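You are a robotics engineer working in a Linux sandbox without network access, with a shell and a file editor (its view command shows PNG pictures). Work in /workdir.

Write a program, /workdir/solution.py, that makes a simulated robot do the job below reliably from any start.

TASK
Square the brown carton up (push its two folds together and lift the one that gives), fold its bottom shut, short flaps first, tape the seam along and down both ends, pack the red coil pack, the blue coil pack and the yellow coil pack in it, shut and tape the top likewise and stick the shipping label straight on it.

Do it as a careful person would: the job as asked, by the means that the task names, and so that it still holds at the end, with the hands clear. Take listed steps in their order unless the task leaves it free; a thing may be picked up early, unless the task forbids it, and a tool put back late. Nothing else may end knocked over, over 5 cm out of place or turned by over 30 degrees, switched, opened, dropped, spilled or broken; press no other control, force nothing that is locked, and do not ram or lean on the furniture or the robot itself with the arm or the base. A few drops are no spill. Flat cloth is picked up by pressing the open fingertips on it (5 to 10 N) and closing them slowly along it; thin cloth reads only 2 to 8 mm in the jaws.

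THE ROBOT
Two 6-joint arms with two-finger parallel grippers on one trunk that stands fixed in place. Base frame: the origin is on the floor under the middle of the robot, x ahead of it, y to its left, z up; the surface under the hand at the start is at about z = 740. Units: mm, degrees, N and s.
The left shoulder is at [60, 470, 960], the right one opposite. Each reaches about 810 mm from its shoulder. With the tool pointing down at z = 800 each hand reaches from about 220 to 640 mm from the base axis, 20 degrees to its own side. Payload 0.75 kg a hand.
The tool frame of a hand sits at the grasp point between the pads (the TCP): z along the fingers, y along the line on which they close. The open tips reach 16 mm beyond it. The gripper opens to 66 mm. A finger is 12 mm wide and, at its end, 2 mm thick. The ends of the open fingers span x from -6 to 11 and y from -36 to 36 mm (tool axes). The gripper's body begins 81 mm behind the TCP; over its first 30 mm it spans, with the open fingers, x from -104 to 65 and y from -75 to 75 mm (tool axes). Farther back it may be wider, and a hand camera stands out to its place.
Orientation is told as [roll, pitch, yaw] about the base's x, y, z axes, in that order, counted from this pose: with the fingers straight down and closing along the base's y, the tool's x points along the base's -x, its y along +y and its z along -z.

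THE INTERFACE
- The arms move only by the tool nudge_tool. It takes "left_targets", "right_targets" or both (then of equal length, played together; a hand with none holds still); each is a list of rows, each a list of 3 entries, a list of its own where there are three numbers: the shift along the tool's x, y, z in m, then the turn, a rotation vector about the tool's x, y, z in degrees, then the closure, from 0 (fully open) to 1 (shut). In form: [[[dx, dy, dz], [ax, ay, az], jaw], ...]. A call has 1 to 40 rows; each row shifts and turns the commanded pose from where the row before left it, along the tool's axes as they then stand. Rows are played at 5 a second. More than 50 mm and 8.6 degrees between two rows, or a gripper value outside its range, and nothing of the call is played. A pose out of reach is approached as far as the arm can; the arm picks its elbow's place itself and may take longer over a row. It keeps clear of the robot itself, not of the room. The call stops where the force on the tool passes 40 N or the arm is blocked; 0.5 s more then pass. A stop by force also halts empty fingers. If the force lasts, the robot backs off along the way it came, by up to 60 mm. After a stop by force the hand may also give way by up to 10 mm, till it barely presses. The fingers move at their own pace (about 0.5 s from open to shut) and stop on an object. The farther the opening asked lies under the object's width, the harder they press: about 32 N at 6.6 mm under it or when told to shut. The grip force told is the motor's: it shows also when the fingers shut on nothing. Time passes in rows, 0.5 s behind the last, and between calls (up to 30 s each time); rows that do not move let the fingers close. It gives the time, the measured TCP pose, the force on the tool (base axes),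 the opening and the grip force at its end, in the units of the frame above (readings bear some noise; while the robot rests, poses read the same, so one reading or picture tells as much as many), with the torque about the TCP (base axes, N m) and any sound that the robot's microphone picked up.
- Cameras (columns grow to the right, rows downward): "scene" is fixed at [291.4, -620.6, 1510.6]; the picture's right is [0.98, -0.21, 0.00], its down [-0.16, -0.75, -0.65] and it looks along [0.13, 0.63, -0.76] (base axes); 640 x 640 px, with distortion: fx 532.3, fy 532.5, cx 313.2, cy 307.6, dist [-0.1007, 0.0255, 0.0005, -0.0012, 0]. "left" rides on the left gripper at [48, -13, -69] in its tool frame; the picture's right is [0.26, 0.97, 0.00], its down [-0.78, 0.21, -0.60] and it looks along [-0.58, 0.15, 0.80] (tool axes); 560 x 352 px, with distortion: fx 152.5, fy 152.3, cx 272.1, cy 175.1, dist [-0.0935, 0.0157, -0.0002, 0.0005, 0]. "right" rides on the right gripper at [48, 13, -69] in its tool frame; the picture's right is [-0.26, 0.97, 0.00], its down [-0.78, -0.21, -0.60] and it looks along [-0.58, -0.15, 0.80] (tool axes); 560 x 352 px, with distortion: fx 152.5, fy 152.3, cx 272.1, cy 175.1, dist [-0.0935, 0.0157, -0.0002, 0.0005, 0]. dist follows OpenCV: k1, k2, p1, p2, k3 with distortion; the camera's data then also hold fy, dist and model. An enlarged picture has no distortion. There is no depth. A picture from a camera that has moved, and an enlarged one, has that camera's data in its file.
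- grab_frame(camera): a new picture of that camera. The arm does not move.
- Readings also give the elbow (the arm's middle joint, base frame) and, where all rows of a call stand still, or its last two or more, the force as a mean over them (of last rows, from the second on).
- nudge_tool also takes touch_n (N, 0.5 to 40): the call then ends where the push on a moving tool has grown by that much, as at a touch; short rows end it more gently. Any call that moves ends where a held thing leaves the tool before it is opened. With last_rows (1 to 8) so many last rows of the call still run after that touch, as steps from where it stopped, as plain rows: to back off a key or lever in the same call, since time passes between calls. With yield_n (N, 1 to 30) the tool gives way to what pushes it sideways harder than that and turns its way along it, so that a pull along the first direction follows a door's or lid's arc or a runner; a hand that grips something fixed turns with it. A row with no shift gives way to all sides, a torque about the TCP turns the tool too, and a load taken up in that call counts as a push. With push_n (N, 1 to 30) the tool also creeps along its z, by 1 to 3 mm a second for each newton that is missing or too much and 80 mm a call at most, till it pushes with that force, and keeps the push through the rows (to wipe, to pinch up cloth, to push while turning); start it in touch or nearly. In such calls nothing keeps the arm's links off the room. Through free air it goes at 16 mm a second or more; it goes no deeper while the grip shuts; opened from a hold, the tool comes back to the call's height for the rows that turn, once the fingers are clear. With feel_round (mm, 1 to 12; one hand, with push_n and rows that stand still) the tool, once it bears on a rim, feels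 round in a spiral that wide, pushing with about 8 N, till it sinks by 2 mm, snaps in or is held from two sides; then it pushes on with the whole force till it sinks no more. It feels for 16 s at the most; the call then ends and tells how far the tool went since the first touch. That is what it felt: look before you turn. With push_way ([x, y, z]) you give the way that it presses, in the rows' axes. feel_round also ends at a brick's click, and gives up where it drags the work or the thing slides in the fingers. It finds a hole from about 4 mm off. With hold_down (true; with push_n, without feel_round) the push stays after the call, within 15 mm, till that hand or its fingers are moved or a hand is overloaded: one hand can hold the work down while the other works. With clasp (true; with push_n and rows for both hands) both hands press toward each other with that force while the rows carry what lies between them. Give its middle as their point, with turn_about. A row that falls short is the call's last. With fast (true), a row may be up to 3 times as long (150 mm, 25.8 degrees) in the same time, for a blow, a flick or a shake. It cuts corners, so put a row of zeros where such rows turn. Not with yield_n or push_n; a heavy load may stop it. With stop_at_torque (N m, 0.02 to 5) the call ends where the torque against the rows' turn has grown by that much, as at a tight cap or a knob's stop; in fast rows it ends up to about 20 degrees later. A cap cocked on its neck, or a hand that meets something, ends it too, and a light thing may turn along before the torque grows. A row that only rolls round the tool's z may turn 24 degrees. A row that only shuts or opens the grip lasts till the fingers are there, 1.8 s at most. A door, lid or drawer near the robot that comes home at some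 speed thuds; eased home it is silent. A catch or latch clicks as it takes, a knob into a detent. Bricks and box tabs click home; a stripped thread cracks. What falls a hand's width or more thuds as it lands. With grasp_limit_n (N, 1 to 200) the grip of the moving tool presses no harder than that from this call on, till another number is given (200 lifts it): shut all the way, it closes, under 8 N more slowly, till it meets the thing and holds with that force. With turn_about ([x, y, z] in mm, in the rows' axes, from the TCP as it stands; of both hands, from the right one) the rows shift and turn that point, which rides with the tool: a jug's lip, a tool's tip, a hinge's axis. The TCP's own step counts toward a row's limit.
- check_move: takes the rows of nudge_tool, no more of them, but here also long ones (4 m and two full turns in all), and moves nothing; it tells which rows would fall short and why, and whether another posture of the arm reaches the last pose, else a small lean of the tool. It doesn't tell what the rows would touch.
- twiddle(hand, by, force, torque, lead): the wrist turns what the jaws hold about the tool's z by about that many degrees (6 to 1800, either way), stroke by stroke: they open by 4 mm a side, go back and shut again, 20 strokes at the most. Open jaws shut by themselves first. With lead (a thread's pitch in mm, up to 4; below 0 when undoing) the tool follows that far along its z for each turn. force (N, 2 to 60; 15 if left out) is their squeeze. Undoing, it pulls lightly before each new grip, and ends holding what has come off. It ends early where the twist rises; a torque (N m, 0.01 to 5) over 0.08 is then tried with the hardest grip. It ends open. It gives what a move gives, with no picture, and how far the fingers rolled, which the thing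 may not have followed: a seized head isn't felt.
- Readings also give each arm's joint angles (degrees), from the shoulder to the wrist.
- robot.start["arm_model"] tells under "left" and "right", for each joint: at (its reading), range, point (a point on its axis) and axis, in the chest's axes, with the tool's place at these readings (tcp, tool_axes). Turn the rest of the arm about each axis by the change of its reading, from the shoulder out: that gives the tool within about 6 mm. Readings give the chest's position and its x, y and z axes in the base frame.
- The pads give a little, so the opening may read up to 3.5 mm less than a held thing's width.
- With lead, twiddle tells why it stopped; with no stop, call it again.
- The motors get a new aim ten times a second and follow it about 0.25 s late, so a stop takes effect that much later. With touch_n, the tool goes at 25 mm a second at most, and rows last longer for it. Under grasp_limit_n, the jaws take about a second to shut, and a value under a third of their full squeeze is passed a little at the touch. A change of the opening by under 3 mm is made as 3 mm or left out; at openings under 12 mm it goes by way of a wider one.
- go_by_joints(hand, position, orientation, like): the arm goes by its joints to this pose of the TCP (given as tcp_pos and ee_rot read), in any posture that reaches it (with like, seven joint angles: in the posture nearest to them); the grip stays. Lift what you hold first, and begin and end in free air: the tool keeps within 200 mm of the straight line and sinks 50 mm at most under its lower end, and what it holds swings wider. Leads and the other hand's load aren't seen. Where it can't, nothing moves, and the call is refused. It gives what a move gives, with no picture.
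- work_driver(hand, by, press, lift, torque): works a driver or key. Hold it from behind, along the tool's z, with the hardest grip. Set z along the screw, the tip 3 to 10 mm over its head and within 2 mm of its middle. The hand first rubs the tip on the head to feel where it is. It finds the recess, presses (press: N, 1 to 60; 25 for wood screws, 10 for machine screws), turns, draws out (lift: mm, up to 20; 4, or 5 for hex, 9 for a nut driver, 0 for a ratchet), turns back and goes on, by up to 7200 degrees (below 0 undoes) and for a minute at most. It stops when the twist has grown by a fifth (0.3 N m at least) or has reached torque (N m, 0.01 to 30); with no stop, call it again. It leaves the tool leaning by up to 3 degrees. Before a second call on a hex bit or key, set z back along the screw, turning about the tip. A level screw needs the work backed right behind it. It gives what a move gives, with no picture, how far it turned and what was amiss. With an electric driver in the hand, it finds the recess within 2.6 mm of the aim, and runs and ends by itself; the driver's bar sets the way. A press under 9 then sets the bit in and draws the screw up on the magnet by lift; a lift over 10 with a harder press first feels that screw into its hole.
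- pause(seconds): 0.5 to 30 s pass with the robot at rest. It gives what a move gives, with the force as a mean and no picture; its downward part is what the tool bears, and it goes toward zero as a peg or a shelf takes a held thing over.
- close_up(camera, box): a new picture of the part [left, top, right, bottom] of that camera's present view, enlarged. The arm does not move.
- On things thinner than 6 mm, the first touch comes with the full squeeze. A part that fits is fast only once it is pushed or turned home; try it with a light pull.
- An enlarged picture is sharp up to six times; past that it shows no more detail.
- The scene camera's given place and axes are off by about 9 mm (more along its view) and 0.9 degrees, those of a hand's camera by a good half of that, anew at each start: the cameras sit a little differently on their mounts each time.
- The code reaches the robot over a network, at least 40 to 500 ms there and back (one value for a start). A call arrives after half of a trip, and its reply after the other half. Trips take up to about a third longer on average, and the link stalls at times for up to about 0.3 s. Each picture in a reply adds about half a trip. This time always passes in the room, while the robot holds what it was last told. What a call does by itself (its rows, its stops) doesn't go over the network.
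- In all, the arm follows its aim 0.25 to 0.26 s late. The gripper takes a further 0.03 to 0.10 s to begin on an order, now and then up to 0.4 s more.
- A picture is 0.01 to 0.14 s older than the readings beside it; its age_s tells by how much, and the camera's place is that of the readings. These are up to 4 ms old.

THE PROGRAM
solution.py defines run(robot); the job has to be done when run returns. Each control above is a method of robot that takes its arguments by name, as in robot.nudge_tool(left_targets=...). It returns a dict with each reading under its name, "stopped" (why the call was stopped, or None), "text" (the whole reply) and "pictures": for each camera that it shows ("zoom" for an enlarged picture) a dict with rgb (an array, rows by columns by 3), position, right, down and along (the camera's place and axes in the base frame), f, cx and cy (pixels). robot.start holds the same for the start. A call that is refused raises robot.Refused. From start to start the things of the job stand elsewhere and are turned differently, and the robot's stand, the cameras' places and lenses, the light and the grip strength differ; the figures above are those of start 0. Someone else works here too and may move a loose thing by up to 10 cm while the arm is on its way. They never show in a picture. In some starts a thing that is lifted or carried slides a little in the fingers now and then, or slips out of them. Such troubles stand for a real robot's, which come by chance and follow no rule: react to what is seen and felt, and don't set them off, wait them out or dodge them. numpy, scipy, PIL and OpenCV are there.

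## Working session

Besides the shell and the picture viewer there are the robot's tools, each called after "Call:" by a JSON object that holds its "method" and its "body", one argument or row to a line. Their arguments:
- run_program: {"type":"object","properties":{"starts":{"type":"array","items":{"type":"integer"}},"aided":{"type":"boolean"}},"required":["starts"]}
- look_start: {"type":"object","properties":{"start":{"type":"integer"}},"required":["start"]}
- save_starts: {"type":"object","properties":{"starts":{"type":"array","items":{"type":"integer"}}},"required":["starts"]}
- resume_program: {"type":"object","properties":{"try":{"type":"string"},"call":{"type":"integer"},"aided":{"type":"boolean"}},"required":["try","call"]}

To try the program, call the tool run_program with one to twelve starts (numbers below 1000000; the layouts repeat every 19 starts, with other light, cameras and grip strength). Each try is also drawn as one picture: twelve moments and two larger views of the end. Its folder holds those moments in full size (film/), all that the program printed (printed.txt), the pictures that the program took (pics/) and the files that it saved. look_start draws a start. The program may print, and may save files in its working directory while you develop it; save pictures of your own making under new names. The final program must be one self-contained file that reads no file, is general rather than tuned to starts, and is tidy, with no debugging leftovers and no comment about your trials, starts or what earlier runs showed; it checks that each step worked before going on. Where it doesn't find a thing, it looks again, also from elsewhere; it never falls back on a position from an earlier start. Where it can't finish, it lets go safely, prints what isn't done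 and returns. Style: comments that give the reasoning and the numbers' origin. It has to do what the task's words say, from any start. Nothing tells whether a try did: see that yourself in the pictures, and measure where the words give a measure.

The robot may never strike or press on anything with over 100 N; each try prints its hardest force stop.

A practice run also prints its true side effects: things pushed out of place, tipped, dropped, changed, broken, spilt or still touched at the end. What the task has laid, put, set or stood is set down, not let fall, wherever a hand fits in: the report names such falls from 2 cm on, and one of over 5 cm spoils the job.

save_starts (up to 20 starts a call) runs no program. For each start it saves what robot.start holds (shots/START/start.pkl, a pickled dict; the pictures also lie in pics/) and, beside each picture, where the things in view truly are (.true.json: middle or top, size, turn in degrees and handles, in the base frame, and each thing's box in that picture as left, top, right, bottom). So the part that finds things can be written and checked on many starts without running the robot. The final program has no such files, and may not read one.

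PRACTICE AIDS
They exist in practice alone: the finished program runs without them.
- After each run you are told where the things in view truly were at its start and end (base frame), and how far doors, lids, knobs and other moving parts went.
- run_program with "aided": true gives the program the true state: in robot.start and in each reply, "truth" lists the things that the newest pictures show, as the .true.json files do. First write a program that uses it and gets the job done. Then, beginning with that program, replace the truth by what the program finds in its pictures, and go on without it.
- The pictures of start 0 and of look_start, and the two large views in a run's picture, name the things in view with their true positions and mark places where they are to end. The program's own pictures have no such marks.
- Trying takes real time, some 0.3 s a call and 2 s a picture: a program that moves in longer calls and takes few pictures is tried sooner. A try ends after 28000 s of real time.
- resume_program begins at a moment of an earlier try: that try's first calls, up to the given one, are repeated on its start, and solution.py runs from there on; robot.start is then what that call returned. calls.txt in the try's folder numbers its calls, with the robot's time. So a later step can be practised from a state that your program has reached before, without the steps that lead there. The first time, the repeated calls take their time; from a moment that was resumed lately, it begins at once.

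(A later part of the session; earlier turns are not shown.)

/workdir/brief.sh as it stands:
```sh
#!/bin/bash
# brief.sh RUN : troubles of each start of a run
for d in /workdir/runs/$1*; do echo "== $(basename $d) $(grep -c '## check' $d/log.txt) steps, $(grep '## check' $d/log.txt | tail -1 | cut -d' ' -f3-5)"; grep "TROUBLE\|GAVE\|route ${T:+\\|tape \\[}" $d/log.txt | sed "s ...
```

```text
truly, parts that move: brown carton left wall turns from 90 (shut) to 0 (open) degrees: 2 at the start, 2 to 135 on the way, 89.9 at the end; brown carton left top flap turns from 90 (shut) to 0 (open) degrees: 0 at the start, 0 to 0 on the way, -0 at the end; brown carton front top flap turns from 90 (shut) to 0 (open) degrees: 0 at the start, -0.7 to 2 on the way, 0.4 at the end; brown carton left bottom flap turns from 90 (shut) to 0 (open) degrees: 0 at the start, 0 to 126.6 on the way, 89.8 at the end; brown carton back wall turns from 90 (shut) to 0 (open) degrees: 178 at the start, 45 to 178 on the way, 90.1 at the end; brown carton front bottom flap turns from 90 (shut) to 0 (open) degrees: 0 at the start, -1.3 to 90.4 on the way, 90.1 at the end; brown carton back top flap turns from 90 (shut) to 0 (open) degrees: 0 at the start, -0.6 to 1.4 on the way, 1.3 at the end; brown carton back bottom flap turns from 90 (shut) to 0 (open) degrees: 0 at the start, 0 to 90.3 on the way, 90 at the end
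pack the blue pack: stopped in row 7 (left hand): the held thing left the tool; the commanded pose is now the measured one
pack the blue pack: a pack has not gone down
pack the blue pack: a pack has not gone down
pack the blue pack: a pack has not gone down
pack the blue pack: a pack has not gone down

start 6010: the program ran to its end; ended at 1754 s after 772 calls; force stops 0; side effects: none; picture: runs/123_start6010/film.png
truly, at the start (base frame, mm): brown carton middle [421.0, -83.0, 742.0], turned -80.0 degrees; red coil pack middle [442.0, 303.0, 766.0], turned -91.0 degrees; brown carton inside top [377.0, -91.0, 818.0], turned -80.0 degrees; blue coil pack middle [438.0, 215.0, 766.0], turned -93.0 degrees; yellow coil pack middle [435.0, 127.0, 766.0], turned -90.0 degrees; shipping label middle [673.0, -364.0, 815.0], turned -72.0 degrees; brown carton back bottom flap middle [361.0, -246.0, 751.0], turned to 0.0 degrees (shut 90.0, open 0.0); brown carton front bottom flap middle [334.0, -99.0, 742.0], turned to 0.0 degrees (shut 90.0, open 0.0); brown carton left bottom flap middle [331.0, -64.0, 748.0], turned to 0.0 degrees (shut 90.0, open 0.0); grey pack tray middle [438.0, 215.0, 747.0], turned -92.0 degrees; brown carton back wall middle [448.0, -230.0, 751.0], turned to 178.0 degrees (shut 90.0, open 0.0); brown carton left wall middle [414.0, -48.0, 748.0], turned to 2.0 degrees (shut 90.0, open 0.0); brown carton left top flap middle [498.0, -33.0, 748.0], turned to 0.0 degrees (shut 90.0, open 0.0); brown carton back top flap middle [535.0, -214.0, 751.0], turned to 0.0 degrees (shut 90.0, open 0.0); brown carton front top flap middle [508.0, -67.0, 742.0], turned to 0.0 degrees (shut 90.0, open 0.0); blue work shirt middle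 [676.0, 238.0, 784.0], its own corners (two of the hem, then the upper outer ends) [[583.0, 230.0, 743.0], [686.0, 255.0, 742.0], [595.0, 114.0, 752.0], [608.0, 297.0, 741.0]], the middle of its top edge [784.0, 206.0, 745.0], 12% lying open
truly, at the end (base frame, mm): brown carton middle [495.0, -154.0, 792.0], turned -42.0 degrees; shipping label middle [423.0, -239.0, 845.0], turned 48.0 degrees; brown carton back top flap middle [418.0, -240.0, 843.0], turned to 90.2 degrees (shut 90.0, open 0.0); brown carton right top flap middle [499.0, -261.0, 839.0], turned to 89.9 degrees (shut 90.0, open 0.0); brown carton front top flap middle [469.0, -182.0, 843.0], turned to 90.2 degrees (shut 90.0, open 0.0); brown carton back wall middle [393.0, -269.0, 792.0], turned to 90.4 degrees (shut 90.0, open 0.0); brown carton left top flap middle [389.0, -162.0, 839.0], turned to 89.9 degrees (shut 90.0, open 0.0); brown carton left wall middle [360.0, -137.0, 792.0], turned to 89.6 degrees (shut 90.0, open 0.0); grey pack tray middle [438.0, 215.0, 747.0], turned -93.0 degrees; blue work shirt middle [676.0, 238.0, 784.0], its own corners (two of the hem, then the upper outer ends) [[583.0, 230.0, 743.0], [686.0, 255.0, 742.0], [595.0, 114.0, 752.0], [608.0, 297.0, 741.0]], the middle of its top edge [784.0, 206.0, 745.0], 12% lying open; label feeder middle [698.0, -356.0, 777.0], turned -72.0 degrees; red tape gun middle [438.0, -602.0, 769.0], turned -101.0 degrees
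truly, parts that move: brown carton back bottom flap turns from 90 (shut) to 0 (open) degrees: 0 at the start, 0 to 90.3 on the way, 90 at the end; brown carton front bottom flap turns from 90 (shut) to 0 (open) degrees: 0 at the start, -1.5 to 90.3 on the way, 90 at the end; brown carton left bottom flap turns from 90 (shut) to 0 (open) degrees: 0 at the start, 0 to 126.6 on the way, 89.7 at the end; brown carton back wall turns from 90 (shut) to 0 (open) degrees: 178 at the start, 45 to 178 on the way, 90.4 at the end; brown carton left wall turns from 90 (shut) to 0 (open) degrees: 2 at the start, 2 to 135 on the way, 89.6 at the end; brown carton left top flap turns from 90 (shut) to 0 (open) degrees: 0 at the start, 0 to 126.8 on the way, 89.9 at the end; brown carton back top flap turns from 90 (shut) to 0 (open) degrees: 0 at the start, -1.4 to 90.3 on the way, 90.2 at the end; brown carton front top flap turns from 90 (shut) to 0 (open) degrees: 0 at the start, -1.4 to 90.3 on the way, 90.2 at the end
```

```bash
cd /workdir; W=200 ./brief.sh 123
```

```text
== 123_start6005 18 steps, s18 call 824
[540] TROUBLE fold the top's short flaps: a short flap is not creased ['crease2049']
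== 123_start6006 18 steps, s18 call 820
== 123_start6008 10 steps, s10 call 415
[430] TROUBLE pack the blue pack: stopped in row 7 (left hand): the held thing left the tool ['pack2311', 'park_pack2295', 'approach1156', 'travel1134', 'play1053', 'call1020']
[467] TROUBLE pack the blue pack: a pack has not gone down ['pack2311', 'park_pack2296', 'set_pack_down2285']
GAVE UP pack the blue pack
== 123_start6010 18 steps, s18 call 772
== 123_start6011 18 steps, s18 call 831
[413] TROUBLE pack the red pack: stopped in row 5 (right hand): the held thing left the tool ['pack2313', 'take_pack2274', 'go1074', 'move1071', 'play1053', 'call1020']
== 123_start6012 18 steps, s18 call 818
== 123_start6013 18 steps, s18 call 973
[411] TROUBLE pack the red pack: stopped in row 6 (right hand): the held thing left the tool ['pack2313', 'take_pack2274', 'go1074', 'move1071', 'play1053', 'call1020']
[485] TROUBLE pack the blue pack: stopped in row 7 (right hand): the held thing left the tool ['pack2315', 'approach1868', 'approach1156', 'travel1134', 'play1053', 'call1020']
== 123_start6015 18 steps, s18 call 768
== 123_start6016 18 steps, s18 call 786
== 123_start6019 18 steps, s18 call 818
== 123_start6021 15 steps, s15 call 701
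[683] TROUBLE tape the top: stopped in row 21 (right hand): the held thing left the tool ['seal2209', 'put_gun2157', 'approach1156', 'travel1134', 'play1053', 'call1020']
[737] TROUBLE put the gun back: the gun is not to be seen ['return_gun2219', 'slide_gun1898', 'grip_gun1879', 'locate1788']
[764] TROUBLE put the gun back: the gun is not to be seen ['return_gun2219', 'slide_gun1898', 'grip_gun1879', 'locate1788']
[791] TROUBLE put the gun back: the gun is not to be seen ['return_gun2219', 'slide_gun1898', 'grip_gun1879', 'locate1788']
[818] TROUBLE put the gun back: the gun is not to be seen ['return_gun2219', 'slide_gun1898', 'grip_gun1879', 'locate1788']
[845] TROUBLE put the gun back: the gun is not to be seen ['return_gun2219', 'slide_gun1898', 'grip_gun1879', 'locate1788']
GAVE UP put the gun back
== 123_start6022 18 steps, s18 call 771
```

```bash
cd /workdir && wc -l parts/*.py
```

```text
   148 parts/10_geometry.py
   127 parts/20_arm.py
   153 parts/30_shapes.py
   330 parts/40_seeing.py
   126 parts/50_room.py
   317 parts/60_motion.py
   443 parts/70_poses.py
    93 parts/75_roller.py
   724 parts/80_job.py
  2461 total
```

```bash
cd /workdir && cat parts/80_job.py
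```

```text
# ----------------------------------------------------------------------------------- the job

# Each thing in the middle of the part of the table where the search for it begins, the masks that
# it is known by, and the hand on whose side it lies.
Sought = namedtuple('Sought', 'thing masks hand')
SOUGHT = {'gun': Sought(GUN.moved(400, -560, -90), gun_masks, 'right'),
          'label': Sought(LABEL.moved(600, -290, 0), label_masks, 'right'),
          **{colour: Sought(PACK.moved(390, 220, 0), partial(pack_masks, colour=colour), 'left') for colour in COLOURS},
          'tray': Sought(TRAY, tray_masks, 'left')}
TRIES = 5


def title(name):
    return f'{name} pack' if name in COLOURS else name


class Job:
    def __init__(self, robot):
        self.body = Body(robot)
        self.room = self.body.room
        self.things = {}
        self.handle_width = self.gun_home = self.berth = None
        self.tape_laid = self.label_laid = False
        self.gun_hold, self.pack_hold = (GUN_SWING, 0), PACK_HOLD    # how they last lay in the hand
        self.views = []                        # the last pictures of the carton
        self.or_else = []                      # how else it may stand, if a step was broken off

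    @property
    def carton(self):
        return self.things['carton']

    def note(self, name, thing):
        self.things[name] = thing
        self.room.things[name] = thing.bulk()
        return thing

    def locate(self, name, near, span, turn, views=(), hand=None):
        """Find a thing within `span` mm and `turn` degrees of `near`: in the given views, else from above,
        else from other sides and farther round."""
        masks, hand = SOUGHT[name].masks, hand or SOUGHT[name].hand
        thing, looks = find(near, views, masks, span, turn) if views else None, []
        for distance, least, side in ((280, 0, None), (300, 20, 180), (360, 20, 90), (360, 20, 270)):
            if thing is None:
                self.stand_back(OTHER[hand])
                looks.append(self.body.look_at(hand, near.shape(), distance, range(least, 55, 15), side, self.carton.shape()))
                thing = find(near, looks[-1:], masks, span, turn)
                span, turn = max(span, 200), max(turn, 60)
        if thing is None and name in COLOURS:
            thing = find_fallen_pack(near, looks, name)
        if thing is None:
            raise Trouble(f'the {title(name)} is not to be seen')
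        return self.note(name, thing)

    def calibration_views(self, hand, target):
        """Seven pictures of the target from postures that differ as much as they can."""
        body = self.body
        postures = body.viewpoints(hand, target, 340, (10, 20, 30, 40))[0]
        postures = postures[(postures[:, 4] > 0) & (np.abs(postures[:, [3, 5]]).max(1) < 125)]
        if len(postures) < 7:
            raise Trouble(f'the {hand} camera cannot get round the carton')
        chosen = [body.arms[hand].aim]
        for _ in range(7):
            gaps = np.linalg.norm((postures[:, None] - chosen) * vec(2, 2, 2, 1, 1.5, 0.7), axis=2)
            chosen.append(postures[gaps.min(1).argmax()])
        views, waiting = [], chosen[1:]
        while waiting:
            waiting.sort(key=lambda q: np.abs(q - body.arms[hand].aim).sum())
            body.travel(hand, waiting.pop(0))
            views.append(body.look(hand))
        return views

    def stand_back(self, hand):
        """Raise a hand on its own side, looking down on that side of the table."""
        over_table = Pose(vec(400, -330 * SIDE[hand], 1060), FINGERS_DOWN)
        self.body.approach(hand, [gun_raised(self.things['gun'], 55, 120) if self.body.arms[hand].holds == 'gun' else over_table])

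    def survey(self):
        """Learn the robot's errors on the flat carton, then find the other things and the free table."""
        body = self.body
        views = [body.view(camera, picture) for camera, picture in body.robot.start['pictures'].items()]
        self.stand_back('right')
        for _ in range(3):
            scores = [view.mask('card') - 2.0 * view.mask('table') for view in views]
            carton = search(Carton(420, -170, -90, wall=2), views, scores, 220, 50)[0]
            views = []
            for hand in HANDS:
                views += self.calibration_views(hand, carton.point(-120 if hand == 'left' else 40, 0, 0))
                self.stand_back(hand)
                views.append(body.look(hand))
            views.append(body.look('scene'))
            errors, carton, agreement = calibrate(views, carton)
            if np.mean(np.greater(agreement, 50)) > 0.85:
                break
            # The carton was moved meanwhile, or is not where it was thought to be.
            views = [body.look(camera) for camera in (*HANDS, 'scene')]
        else:
            raise Trouble('the flat carton is not to be seen')
        body.adopt(errors)
        self.note('carton', carton)
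        for name in ('gun', 'label', *COLOURS):
            thing, _, hand = SOUGHT[name]
            self.locate(name, thing, 240, 45, [view for view in views if view.camera in (hand, 'scene')])
        packs = np.mean([(pack.x, pack.y, pack.yaw) for pack in map(self.things.get, COLOURS)], 0)
        self.locate('tray', TRAY.moved(*packs), 60, 10, [view for view in views if view.camera != 'right'])
        self.room.map_table(views)

    def measure(self, *expected):
        """Look at the carton from above and from both ends, and take note of its place and its hinges' angles.
        Of several ways that it is expected to stand, the one counts that fits best."""
        body, expected = self.body, expected or [self.carton]
        self.room.things['carton'] = sum((carton.bulk() for carton in expected), Boxes())
        free = [hand for hand, arm in body.arms.items() if not arm.holds]
        shape, yaw = expected[0].shape(), expected[0].yaw
        for span, aside, enough in ((0, 20, 0.75), (130, -20, 0.68), (200, 50, 0.6)):
            self.views = [body.look_at(free[-1], shape, 390, (0, 12, 24)),
                          body.look_at(free[-1], shape, 390, (35, 45, 55), yaw - aside),
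                          body.look_at(free[0], shape, 390, (25, 35, 45, 55), yaw + 180 + aside)]
            fits = [find_carton(carton, self.views, self.room, reach) for carton in expected for reach in {0, span}]
            found, share = max(fits, key=lambda fit: fit[1])
            if share > enough:
                self.or_else = []
                return self.note('carton', found)
        raise Trouble('the carton does not look as it should')

    def approach(self, run, name='carton'):
        """Bring the hands to the first poses of their runs, and make sure that nobody has moved the
        thing meanwhile: then a camera would see the table where it is thought to be."""
        for hand in set(HANDS) - set(run):
            self.stand_back(hand)
        for hand, poses in run.items():
            self.body.approach(hand, poses)
        points = self.things[name].shape().samples(25)
        for view in map(self.body.look, (*run, 'scene')):
            if view.read(ndimage.binary_erosion(view.mask('table'), iterations=4), points).mean() > 0.05:
                raise Trouble(f'the {title(name)} has been moved')

    # ------------------------------------------------------------------------ squaring it up

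    def grip_gun(self):
        """Take the lying gun's handle between the fingers."""
        body = self.body
        gun = self.locate('gun', self.things['gun'], 130, 40)
        self.approach({'right': [gun_pick(gun, 90, opening=OPEN), gun_pick(gun)]}, 'gun')
        body.go('right', gun_pick(gun, 30))
        body.go('right', gun_pick(gun), step=8, settle=1)
        self.handle_width = body.grip('right', 0)
        found = find(gun, [body.look('right')], gun_masks, 60, 10) or gun
        if not 14 < self.handle_width < 28 or np.linalg.norm(found.centre - gun.centre) > 22:
            raise Trouble("the fingers missed their place on the gun's handle")
        self.gun_home = self.gun_home or gun
        return gun

    def release_gun(self, gun):
        self.body.grip('right', 54)
        self.body.go('right', gun_pick(gun, 110))
        found = self.locate('gun', gun, 130, 40, [self.body.look('right')])
        if np.linalg.norm(found.centre - gun.centre) > 25 or abs(found.yaw - gun.yaw) > 15:
            raise Trouble('the gun does not lie where it was to')

    def slide_gun(self, target):
        gun = self.grip_gun()
        self.body.go('right', gun_pick(target, 1), step=8, turn=3, settle=1)
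        self.release_gun(target)

    def move_gun_aside(self):
        self.berth = gun_berth(self.room, self.gun_home or self.things['gun'], self.carton)
        self.slide_gun(self.berth)

    def place_flat_carton(self):
        """Push the flat carton to where both hands have room to square it and to take it up."""
        def runs(carton):
            return [*squaring_runs(carton), clasp_runs(opened(carton), BOTTOM_UP, 0)]

        body = self.body
        for slack in range(3, 11):
            there, run, after = best_push(self.room, self.carton, runs)
            if run is None or room_for(self.room, runs(self.carton), HERE)[0] > min(there, 16) - slack:
                return
            (hand, (_, beside, *pushing, above)), = run.items()
            self.approach(run)
            body.go(hand, shifted(beside, Z * 5), step=10)
            # The rim is 4 to 8 mm high; the fingers stay just off the table, to which they would stick.
            fix = body.feel_down({hand: beside})[hand] + Z * 1.5
            body.go(hand, *(shifted(pose, fix) for pose in (beside, *pushing)), step=5)
            body.go(hand, above)
            self.measure(after)

    def square(self):
        """Push the folds together till the right one gives, and swing it up and well past the right angle."""
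        if self.carton.wall < 8:
            self.place_flat_carton()
        body, carton, start = self.body, self.carton, self.carton.wall
        if 79 < start < 100:
            return
        self.approach(squaring_runs(carton)[0])
        beside = {'left': fold_stop(carton, 10), 'right': fold_lifter(carton, start, 10)}
        body.move({hand: [shifted(pose, Z * 5)] for hand, pose in beside.items()}, step=10)
        # The folds are only a few mm high, and fingertips that press on the table stick to it.
        fix = {'right': np.zeros(3), **body.feel_down(beside if start < 8 else {'left': beside['left']})}

        def at_folds(left, right):
            return {'left': [shifted(pose, fix['left']) for pose in left], 'right': [shifted(pose, fix['right']) for pose in right]}

        body.move(at_folds([fold_stop(carton, 10, 1), fold_stop(carton, 3, 1), fold_stop(carton, -10, -1)],
                           [fold_lifter(carton, start, gap, up) for gap, up in ((10, 1), (3, 1), (-3, -0.5))]), step=3, settle=2)
        # The hands were sent 10 and 3 mm into their folds, and are held back by as much between them.
        found = {'left': body.left.offset @ carton.along + 10, 'right': body.right.offset @ carton.along - 3}
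        if abs(found['left'] - found['right']) > 8:
            raise Trouble('the fingers are not on the folds')
        fix = {hand: fix[hand] + carton.along * found[hand] for hand in HANDS}
        # (angle to reach, N toward the hinge, N round it). Pressing toward the hinge keeps the fingers in the
        # fold and the carton on the table; the left hand leans away from its wall, and leaves before it is met.
        for end, inward, onward in ((12, 16, 0), (30, 10, 0), (50, 8, 0), (72, 8, 0), (90, 6, 0), (110, 5, 0), (126, 4, 3), (OVERBENT, 3, 5)):
            if end > start:
                # A stretched arm's friction reads as up to 20 N more, so the left hand eases off short of the 40 N stop.
                fix['left'] -= carton.along * 0.7 * max(body.left.force - 28, 0)
                walls = np.linspace(start, end, 6)[1:]
                spoke = about(2, carton.yaw) @ about(1, -walls[2])
                body.right.push = (spoke @ vec(-inward, 0, onward), TIP_EDGE)
                if end == 90:
                    body.go('left', fold_stop(carton, 25, 30, 30), fold_stop(carton, 145, 190, 30))
                stops = [fold_stop(carton, -8, -1) if end < 50 else fold_stop(carton, -4, 0, np.interp(wall, [30, 50], [16, 30])) for wall in walls]
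                paths = at_folds(stops, [fold_lifter(carton, wall) for wall in walls])
                body.move(paths if end < 90 else {'right': paths['right']}, step=6)
                if body.right.offset @ spoke[:, 0] < -9:
                    raise Trouble('the fingers slipped off the fold')
                start = end
        body.pause(10)                         # the creases take a few seconds to set
        body.relax()
        body.go('right', *(shifted(fold_lifter(carton, wall), fix['right']) for wall in range(130, 84, -5)), step=8)
        body.shift('right', carton.along * 90 + Z * 20)
        if not 79 < self.measure(opened(carton)).wall < 100:
            raise Trouble('the carton is not square')

    def tumble(self, tumble, after):
        """Give the carton a quarter turn in the air, and set it down as `after`."""
        body, before = self.body, self.carton
        self.approach(tumbling_run(before, tumble, after))
        start, end = before.centre, after.centre
        for gap, step in ((14, 12), (0, 8)):
            body.move(both(clasp, (tumble, start, before.yaw, 0, gap)), step=step)
        # The carton's weight twists it between the fingertips, and the joints' friction may take 5 N off their squeeze.
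        body.press_together((before.yaw + after.yaw) / 2, 14 if tumble is BOTTOM_UP else 12, 1.1)
        body.move(both(clasp, (tumble, start, before.yaw)), settle=4)
        if abs((body.right.offset - body.left.offset) @ before.along) > 12:
            raise Trouble('the fingers are not on the end walls')
        self.or_else = [after]
        # At 915 the flaps' tips swing clear of the table.
        way = [(at_height(start, max(start[2] + 30, 880)), before.yaw, 0)]
        way += [(at_height(start + (end - start) * t, 915 if t < 1 else max(end[2] + 30, 860)), before.yaw + (after.yaw - before.yaw) * t, t)
                for t in np.linspace(0, 1, 7)[1:]]
        body.move(both(clasp, *((tumble, *stage) for stage in way)), step=10, turn=4)
        body.move(both(clasp, (tumble, end + Z * 10, after.yaw, 1)), step=6)
        # The table's push would add to the squeeze, and with a stretched arm's friction trip the 40 N stop.
        body.press_together(after.yaw, 7)
        body.move(both(clasp, (tumble, end - Z * 2, after.yaw, 1)), step=3, settle=1)
        body.relax()
        body.move(both(clasp, (tumble, end, after.yaw, 1, 12), (tumble, end + Z * 70, after.yaw, 1, 25)), step=8)
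        self.measure(after)

    def stand_bottom_up(self):
        if self.carton.lying:
            stand = best_stand(landings(self.room, self.carton, BOTTOM_UP, Carton(0, 0, 0, lying=False), sleeve_runs), self.carton)
< truncated lines 264-435 >
...in ((3, 4), (0, 8)):
            body.left.push = (-Z * force, FINGERTIP)
            body.go('left', flap_holder(carton, up), step=6, settle=2)
        if abs(body.left.offset[2]) > 14:
            raise Trouble('the fingers do not hold the flaps shut')
        roller.climb()
        roller.go(-50, ON_TOP, -18, (2, 7), 2, trim=Y)
        body.left.push = NO_FORCE
        body.shift('left', Z * 15, step=5)
        body.shift('left', Z * 25 + carton.across * 40 - carton.along * 20)
        self.note('carton', replace(carton, flaps=SHUT))
        body.approach('left', taping_runs(carton)[1]['left'])
        body.go('left', carton_holder(carton, 0), step=8)
        body.left.push = (-Z * 7, FINGERTIP)
        body.shift('left', 0, settle=3)
        roller.descend()
        self.tape_laid = True
        roller.cut()
        body.relax()
        body.shift('left', Z * 80 + Y * 40)
        body.go('right', roller.pose(ON_WALL + 37, -5, -35), roller.pose(ON_WALL + 30, 50, -15), roller.pose(0, 82, -20), step=20)

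    def looks_sealed(self):
        """Untaped flaps spring up to 45 degrees. Each end needs a look from close by."""
        carton = self.carton
        if not self.tape_laid or min(carton.flaps[2:]) < 62:
            return False
        tails = [self.body.look_at(hand, block(*carton.point(side * END, 0, TOP - 20), (10, 10, 10)), 220, (50, 60), carton.yaw + 90 - 90 * side)
                 for hand, side in SIDE.items()]
        return is_taped(carton, self.views + tails)

    def seal(self):
        if not self.looks_sealed():
            self.tape_laid = False
            self.bring(range(-55, -14, 5), taping_runs, [('right', gun_cargo(gun_in_hand(GUN_SWING)))])
            self.take_gun()
            self.tape()
            self.put_gun()
            self.measure()
            if not self.looks_sealed():
                raise Trouble('the tape does not cover the seam and both ends')
        self.tape_laid = False
        self.note('carton', replace(self.carton, flaps=SHUT))

    def return_gun(self):
        """Slide the gun back to where it was found, with the carton clear of that place."""
        self.set_for_labelling(cargo_balls(self.gun_home.bulk()))
        self.slide_gun(self.gun_home)

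    # ------------------------------------------------------------------------------- packing

    def lay_on_side(self):
        """The first of two quarter turns from bottom up to top up."""
        if not self.carton.lying:
            self.bring(FACING, lambda carton: [clasp_runs(carton, BACK_DOWN, 0)])
            candidates = landings(self.room, self.carton, BACK_DOWN, Carton(0, 0, 0, flaps=SHUT), lambda carton: [clasp_runs(carton, TOP_UP, 0)])
            self.tumble(BACK_DOWN, best_stand(candidates, self.carton))

    def stand_upright(self):
        """The second: to a place that leaves room to hand the packs over."""
        if not self.carton.lying:
            return
        upright = Carton(0, 0, 0, lying=False, other_flaps=SHUT)
        candidates = landings(self.room, self.carton, TOP_UP, upright, packing_runs)
        options = [best_stand(candidates, upright.moved(380, y, -90), 0.1) for y in (-160, -220, -280)]
        self.tumble(TOP_UP, max(options, key=lambda carton: min(relay_spot(self.room.supposing('carton', carton))[0], 12)))

    def locate_pack(self, colour, hand=None):
        """Find a pack. One that has slipped from the fingers may stand on end, and is then laid flat."""
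        for _ in range(3):
            was = self.things[colour]
            pack = self.locate(colour, replace(PACK, z=min(was.z, PACK.z)).moved(was.x, was.y, was.yaw), 130, 40, hand=hand)
            if pack.form is not ON_END.form:
                return pack
            run, after = toppling(self.room, pack, colour)
            self.approach(run, colour)
            self.body.move(run, step=8)
            self.note(colour, after)
        raise Trouble(f'the {colour} pack does not lie down')

    def check_hold(self, hand, colour, hold):
        """See how the pack lies in the fingers; it would not go into the carton if that were far from `hold`."""
        marked = self.things[colour].form is PACK.form
        self.pack_hold = find_held_pack(self.body.look(hand), colour, hold) if marked else hold
        if self.pack_hold is None or (np.abs(self.pack_hold - hold) > vec(13, 16, 10)).any():
            self.pack_hold = hold
            raise Trouble(f'the {colour} pack is not in the fingers as it should be')

    def take_pack(self, hand, colour, hold):
        body, arm, pack = self.body, self.body.arms[hand], self.things[colour]
        self.approach(picking_run(hand, pack, hold), colour)
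        # The open fingers have only 6 mm to spare on each side, hence a second look from close by.
        pack = find(pack, [body.look(hand)], SOUGHT[colour].masks, 8, 6) or pack
        at = partial(pack_grip, pack.centre, pack.axes, hold=hold)
        body.go(hand, at(35), step=10, settle=1)
        body.go(hand, shifted(at(0), -at_height(arm.offset, 0)), step=8, settle=1)
        if not 38 < body.grip(hand, 0) < 60:
            raise Trouble(f'the fingers missed the {colour} pack')
        self.check_hold(hand, colour, hold)
        held = pack_in_hand(*self.pack_hold)
        del self.room.things[colour]
        arm.holds, arm.load, arm.cargo = colour, (PACK_WEIGHT, held.p), cargo_balls(PACK.body.placed(held.p, held.R), 27)
        body.go(hand, at(70), step=15)

    def set_pack_down(self, hand, centre, axes, height, hold):
        """Lower the held pack till it stands, and let go."""
        body, arm = self.body, self.body.arms[hand]
        above, near, down = (pack_grip(centre, axes, up, hold=hold) for up in (height, 55, -3))
        body.go(hand, near, step=12, settle=1)
        # The hand lags by some mm, which is made up for before its rail and bracket pass the flaps' edges.
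        lack = -at_height(arm.offset, 0)
        body.go(hand, shifted(near, lack - Z * 10), shifted(down, lack), step=6, settle=2)
        if arm.offset[2] > 16 or arm.width < 36:
            raise Trouble('a pack has not gone down')
        arm.unload()
        body.grip(hand, OPEN)
        body.go(hand, above, step=15)

    def park_pack(self, hand):
        """Set the held pack down where both hands reach it."""
        colour, spot = self.body.arms[hand].holds, relay_spot(self.room)[1]
        hold = find_held_pack(self.body.look(hand), colour, self.pack_hold)
        hold = self.pack_hold if hold is None else hold
        self.body.approach(hand, [pack_grip(spot.centre, spot.axes, up, hold=hold) for up in (70, 0)])
        self.set_pack_down(hand, spot.centre, spot.axes, 70, hold)
        self.note(colour, spot)

    def pack(self, colour):
        """The left hand alone reaches the tray and the right alone the carton's floor, so the pack goes by way of the table."""
        if colour not in self.room.things:
            return
        pack = self.locate_pack(colour)
        # Someone may have put the pack close to the carton, which then has to make way.
        hand, hold = best_grip(self.room, pack, (colour, 'tray', 'carton'))
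        ways = [picking_run(hand, pack, hold)] + ([picking_run(hand, relay_spot(self.room)[1])] if hand == 'left' else [])
        self.bring(FACING, packing_runs, avoid=np.vstack([swept_by(way) for way in ways]), enough=0)
        hand, hold = best_grip(self.room, pack, (colour, 'tray'))
        if hand == 'left' or hold is not PACK_HOLD:
            self.take_pack(hand, colour, hold)
            self.park_pack(hand)
            self.locate_pack(colour, 'right')
        self.take_pack('right', colour, PACK_HOLD)
        slot = pack_slot(self.carton, SLOTS[colour])
        self.approach({'right': [pack_grip(*slot, up) for up in (170, 60, 0)]})
        # The pack may have sunk in the fingers. Only that is allowed for, since the flaps leave the hand no choice of place.
        self.check_hold('right', colour, PACK_HOLD)
        self.set_pack_down('right', *slot, 170, PACK_HOLD + np.maximum((self.pack_hold - PACK_HOLD) * Y, 0))
        self.measure()

    # ----------------------------------------------------------------------------- labelling

    def set_for_labelling(self, avoid=NO_BALLS):
        """Have the carton stand within reach, but out of the hand's way to the feeder."""
        label = self.locate('label', self.things['label'], 130, 40)
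        self.bring(range(-100, -29, 10), labelling_runs, avoid=np.vstack([avoid, swept_by({'right': peeling_run(label)}) + vec(0, 0, 0, 10)]))
        return label

    def take_label(self):
        """Pinch the end that overhangs the feeder, and peel the label up and back off its backing."""
        body, label = self.body, self.set_for_labelling()
        _, before, astride, *peeling = run = peeling_run(label)
        self.approach({'right': run}, 'label')
        body.go('right', before, step=10, settle=1)
        body.go('right', shifted(astride, -body.right.offset), step=5, settle=1)
        body.grip('right', 0)
        body.go('right', *peeling, step=5, settle=1)
        view = body.look('right')
        if view.read(view.light > BRIGHT, label.shape().samples(15)).mean() > 0.5:
            raise Trouble('the label is still on its feeder')
        body.right.holds, body.right.cargo = 'label', cargo_balls(block(0, -20, 65, (LABEL_WIDTH, 60, 100)))

    def lay_label(self, place):
        """The label hangs from the fingers. Its far end is touched down first, and the rest laid round that."""
        body = self.body
        body.go('right', label_grip(place, -3, 100, 40, 0), step=10, settle=2)
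        at = partial(label_grip, place.moved(*(place.centre - body.right.offset)[:2], place.yaw), pitch=40)
        body.go('right', *(at(LABEL_LENGTH / 2 - math.sqrt(98 ** 2 - up ** 2), up, opening=0) for up in (75, 55, 30, 4)), step=4, settle=1)
        body.right.unload()
        self.label_laid = True
        body.go('right', at(-41, 6, opening=8), settle=3)
        body.pause(2)
        # The glue clings to the lower finger, so that is eased out. With the label loose the controller
        # can be very slow, and it breaks off a call that takes too long.
        body.rows_a_call = 6
        for along in range(-44, -70, -3):
            body.go('right', at(along, 6, opening=8))
        body.go('right', at(-90, 7, opening=8), at(-100, 50, opening=8), step=10)

    def press_label(self):
        """Smooth the label down with both fingertips, along its middle and along its edges."""
        body, label = self.body, label_place(self.carton)
        for opening in (16, 54):
            wiper = partial(label_wiper, label, opening=opening)
            body.approach('right', [wiper(45, 40), wiper(-48, 0)])
            body.go('right', wiper(45, 4), step=8)
            body.right.push = (-Z * 4.5, TIP_EDGE)
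            body.go('right', wiper(45, 0), settle=4)
            body.go('right', wiper(-48, 0), step=5, settle=2)
            body.relax()
            body.go('right', wiper(-48, 15), step=3)
            body.go('right', wiper(-48, 45))

    def stick_label(self):
        if not self.label_laid:
            if not self.body.right.holds:
                self.take_label()
            self.approach(labelling_runs(self.carton)[0])
            self.lay_label(label_place(self.carton))
        self.press_label()
        label = label_place(self.measure())
        found = find(label, self.views, partial(label_masks, z=label.z), 40, 20)
        self.label_laid = found is not None
        if found is None or abs(found.yaw - label.yaw) > 5:
            raise Trouble('the label is not seen straight on the carton')

    # ------------------------------------------------------------------------- the whole job

    def withdraw(self):
        for hand in HANDS:
            self.stand_back(hand)

    def recover(self):
        """After a step has gone wrong: get the hands free, see how the carton stands, and put the gun or a pack down."""
        body = self.body
        body.relax()
        for hand, arm in body.arms.items():
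            if arm.holds not in (None, 'label') and arm.width < 10:
                # It has slipped out, so it is to be sought below the hand.
                self.note(arm.holds, self.things[arm.holds].moved(*arm.tip[:2], self.things[arm.holds].yaw))
                arm.unload()
            with contextlib.suppress(Trouble):
                body.back_off(hand)
        self.withdraw()
        if 'carton' in self.things:
            self.measure(self.carton, *self.or_else)
            self.withdraw()
        self.put_down()

    def put_down(self):
        for hand, arm in self.body.arms.items():
            if arm.holds == 'gun':
                self.put_gun()
            elif arm.holds in COLOURS:
                self.park_pack(hand)

    def put_label_back(self):
        if self.body.right.holds == 'label':
            self.body.approach('right', [label_grip(self.things['label'], along, up, 40, 0) for along, up in ((-3, 130), (-41, 4))])
            self.lay_label(self.things['label'])

    def attempt(self, what, step):
        """Each step begins from what is seen, so it can be begun again; it is then planned with more clearance."""
        for again in range(TRIES):
            self.room.caution = 4 * again
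            try:
                if again:
                    self.recover()
                step()
                return True
            except Trouble as trouble:
                print(f'{what}: {trouble}')
        return False

    def give_up(self):
        """Let go of everything, even if the carton can no longer be made out."""
        for step in (self.recover, self.put_down, self.put_label_back, self.withdraw):
            with contextlib.suppress(Trouble):
                step()

    def steps(self):
        def shutting(end):
            return [(f"fold the {end}'s short flaps", self.crease), (f"fold the {end}'s long flaps", self.fold),
                    (f'tape the {end}', self.seal)]

        return [('find the things', self.survey), ('move the gun aside', self.move_gun_aside), ('square the carton up', self.square),
                ('stand it bottom up', self.stand_bottom_up), *shutting('bottom'),
                ('lay it on its side', self.lay_on_side), ('stand it upright', self.stand_upright),
                *((f'pack the {colour} pack', partial(self.pack, colour)) for colour in COLOURS), *shutting('top'),
                ('put the gun back', self.return_gun), ('stick the label on', self.stick_label), ('take the hands away', self.withdraw)]


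def run(robot):
    job = Job(robot)
    steps = job.steps()
    for done, (what, step) in enumerate(steps):
        if not job.attempt(what, step):
            job.give_up()
            print('Not done:', '; '.join(what for what, _ in steps[done:]))
            return
    print('The carton is packed, taped and labelled.')
```

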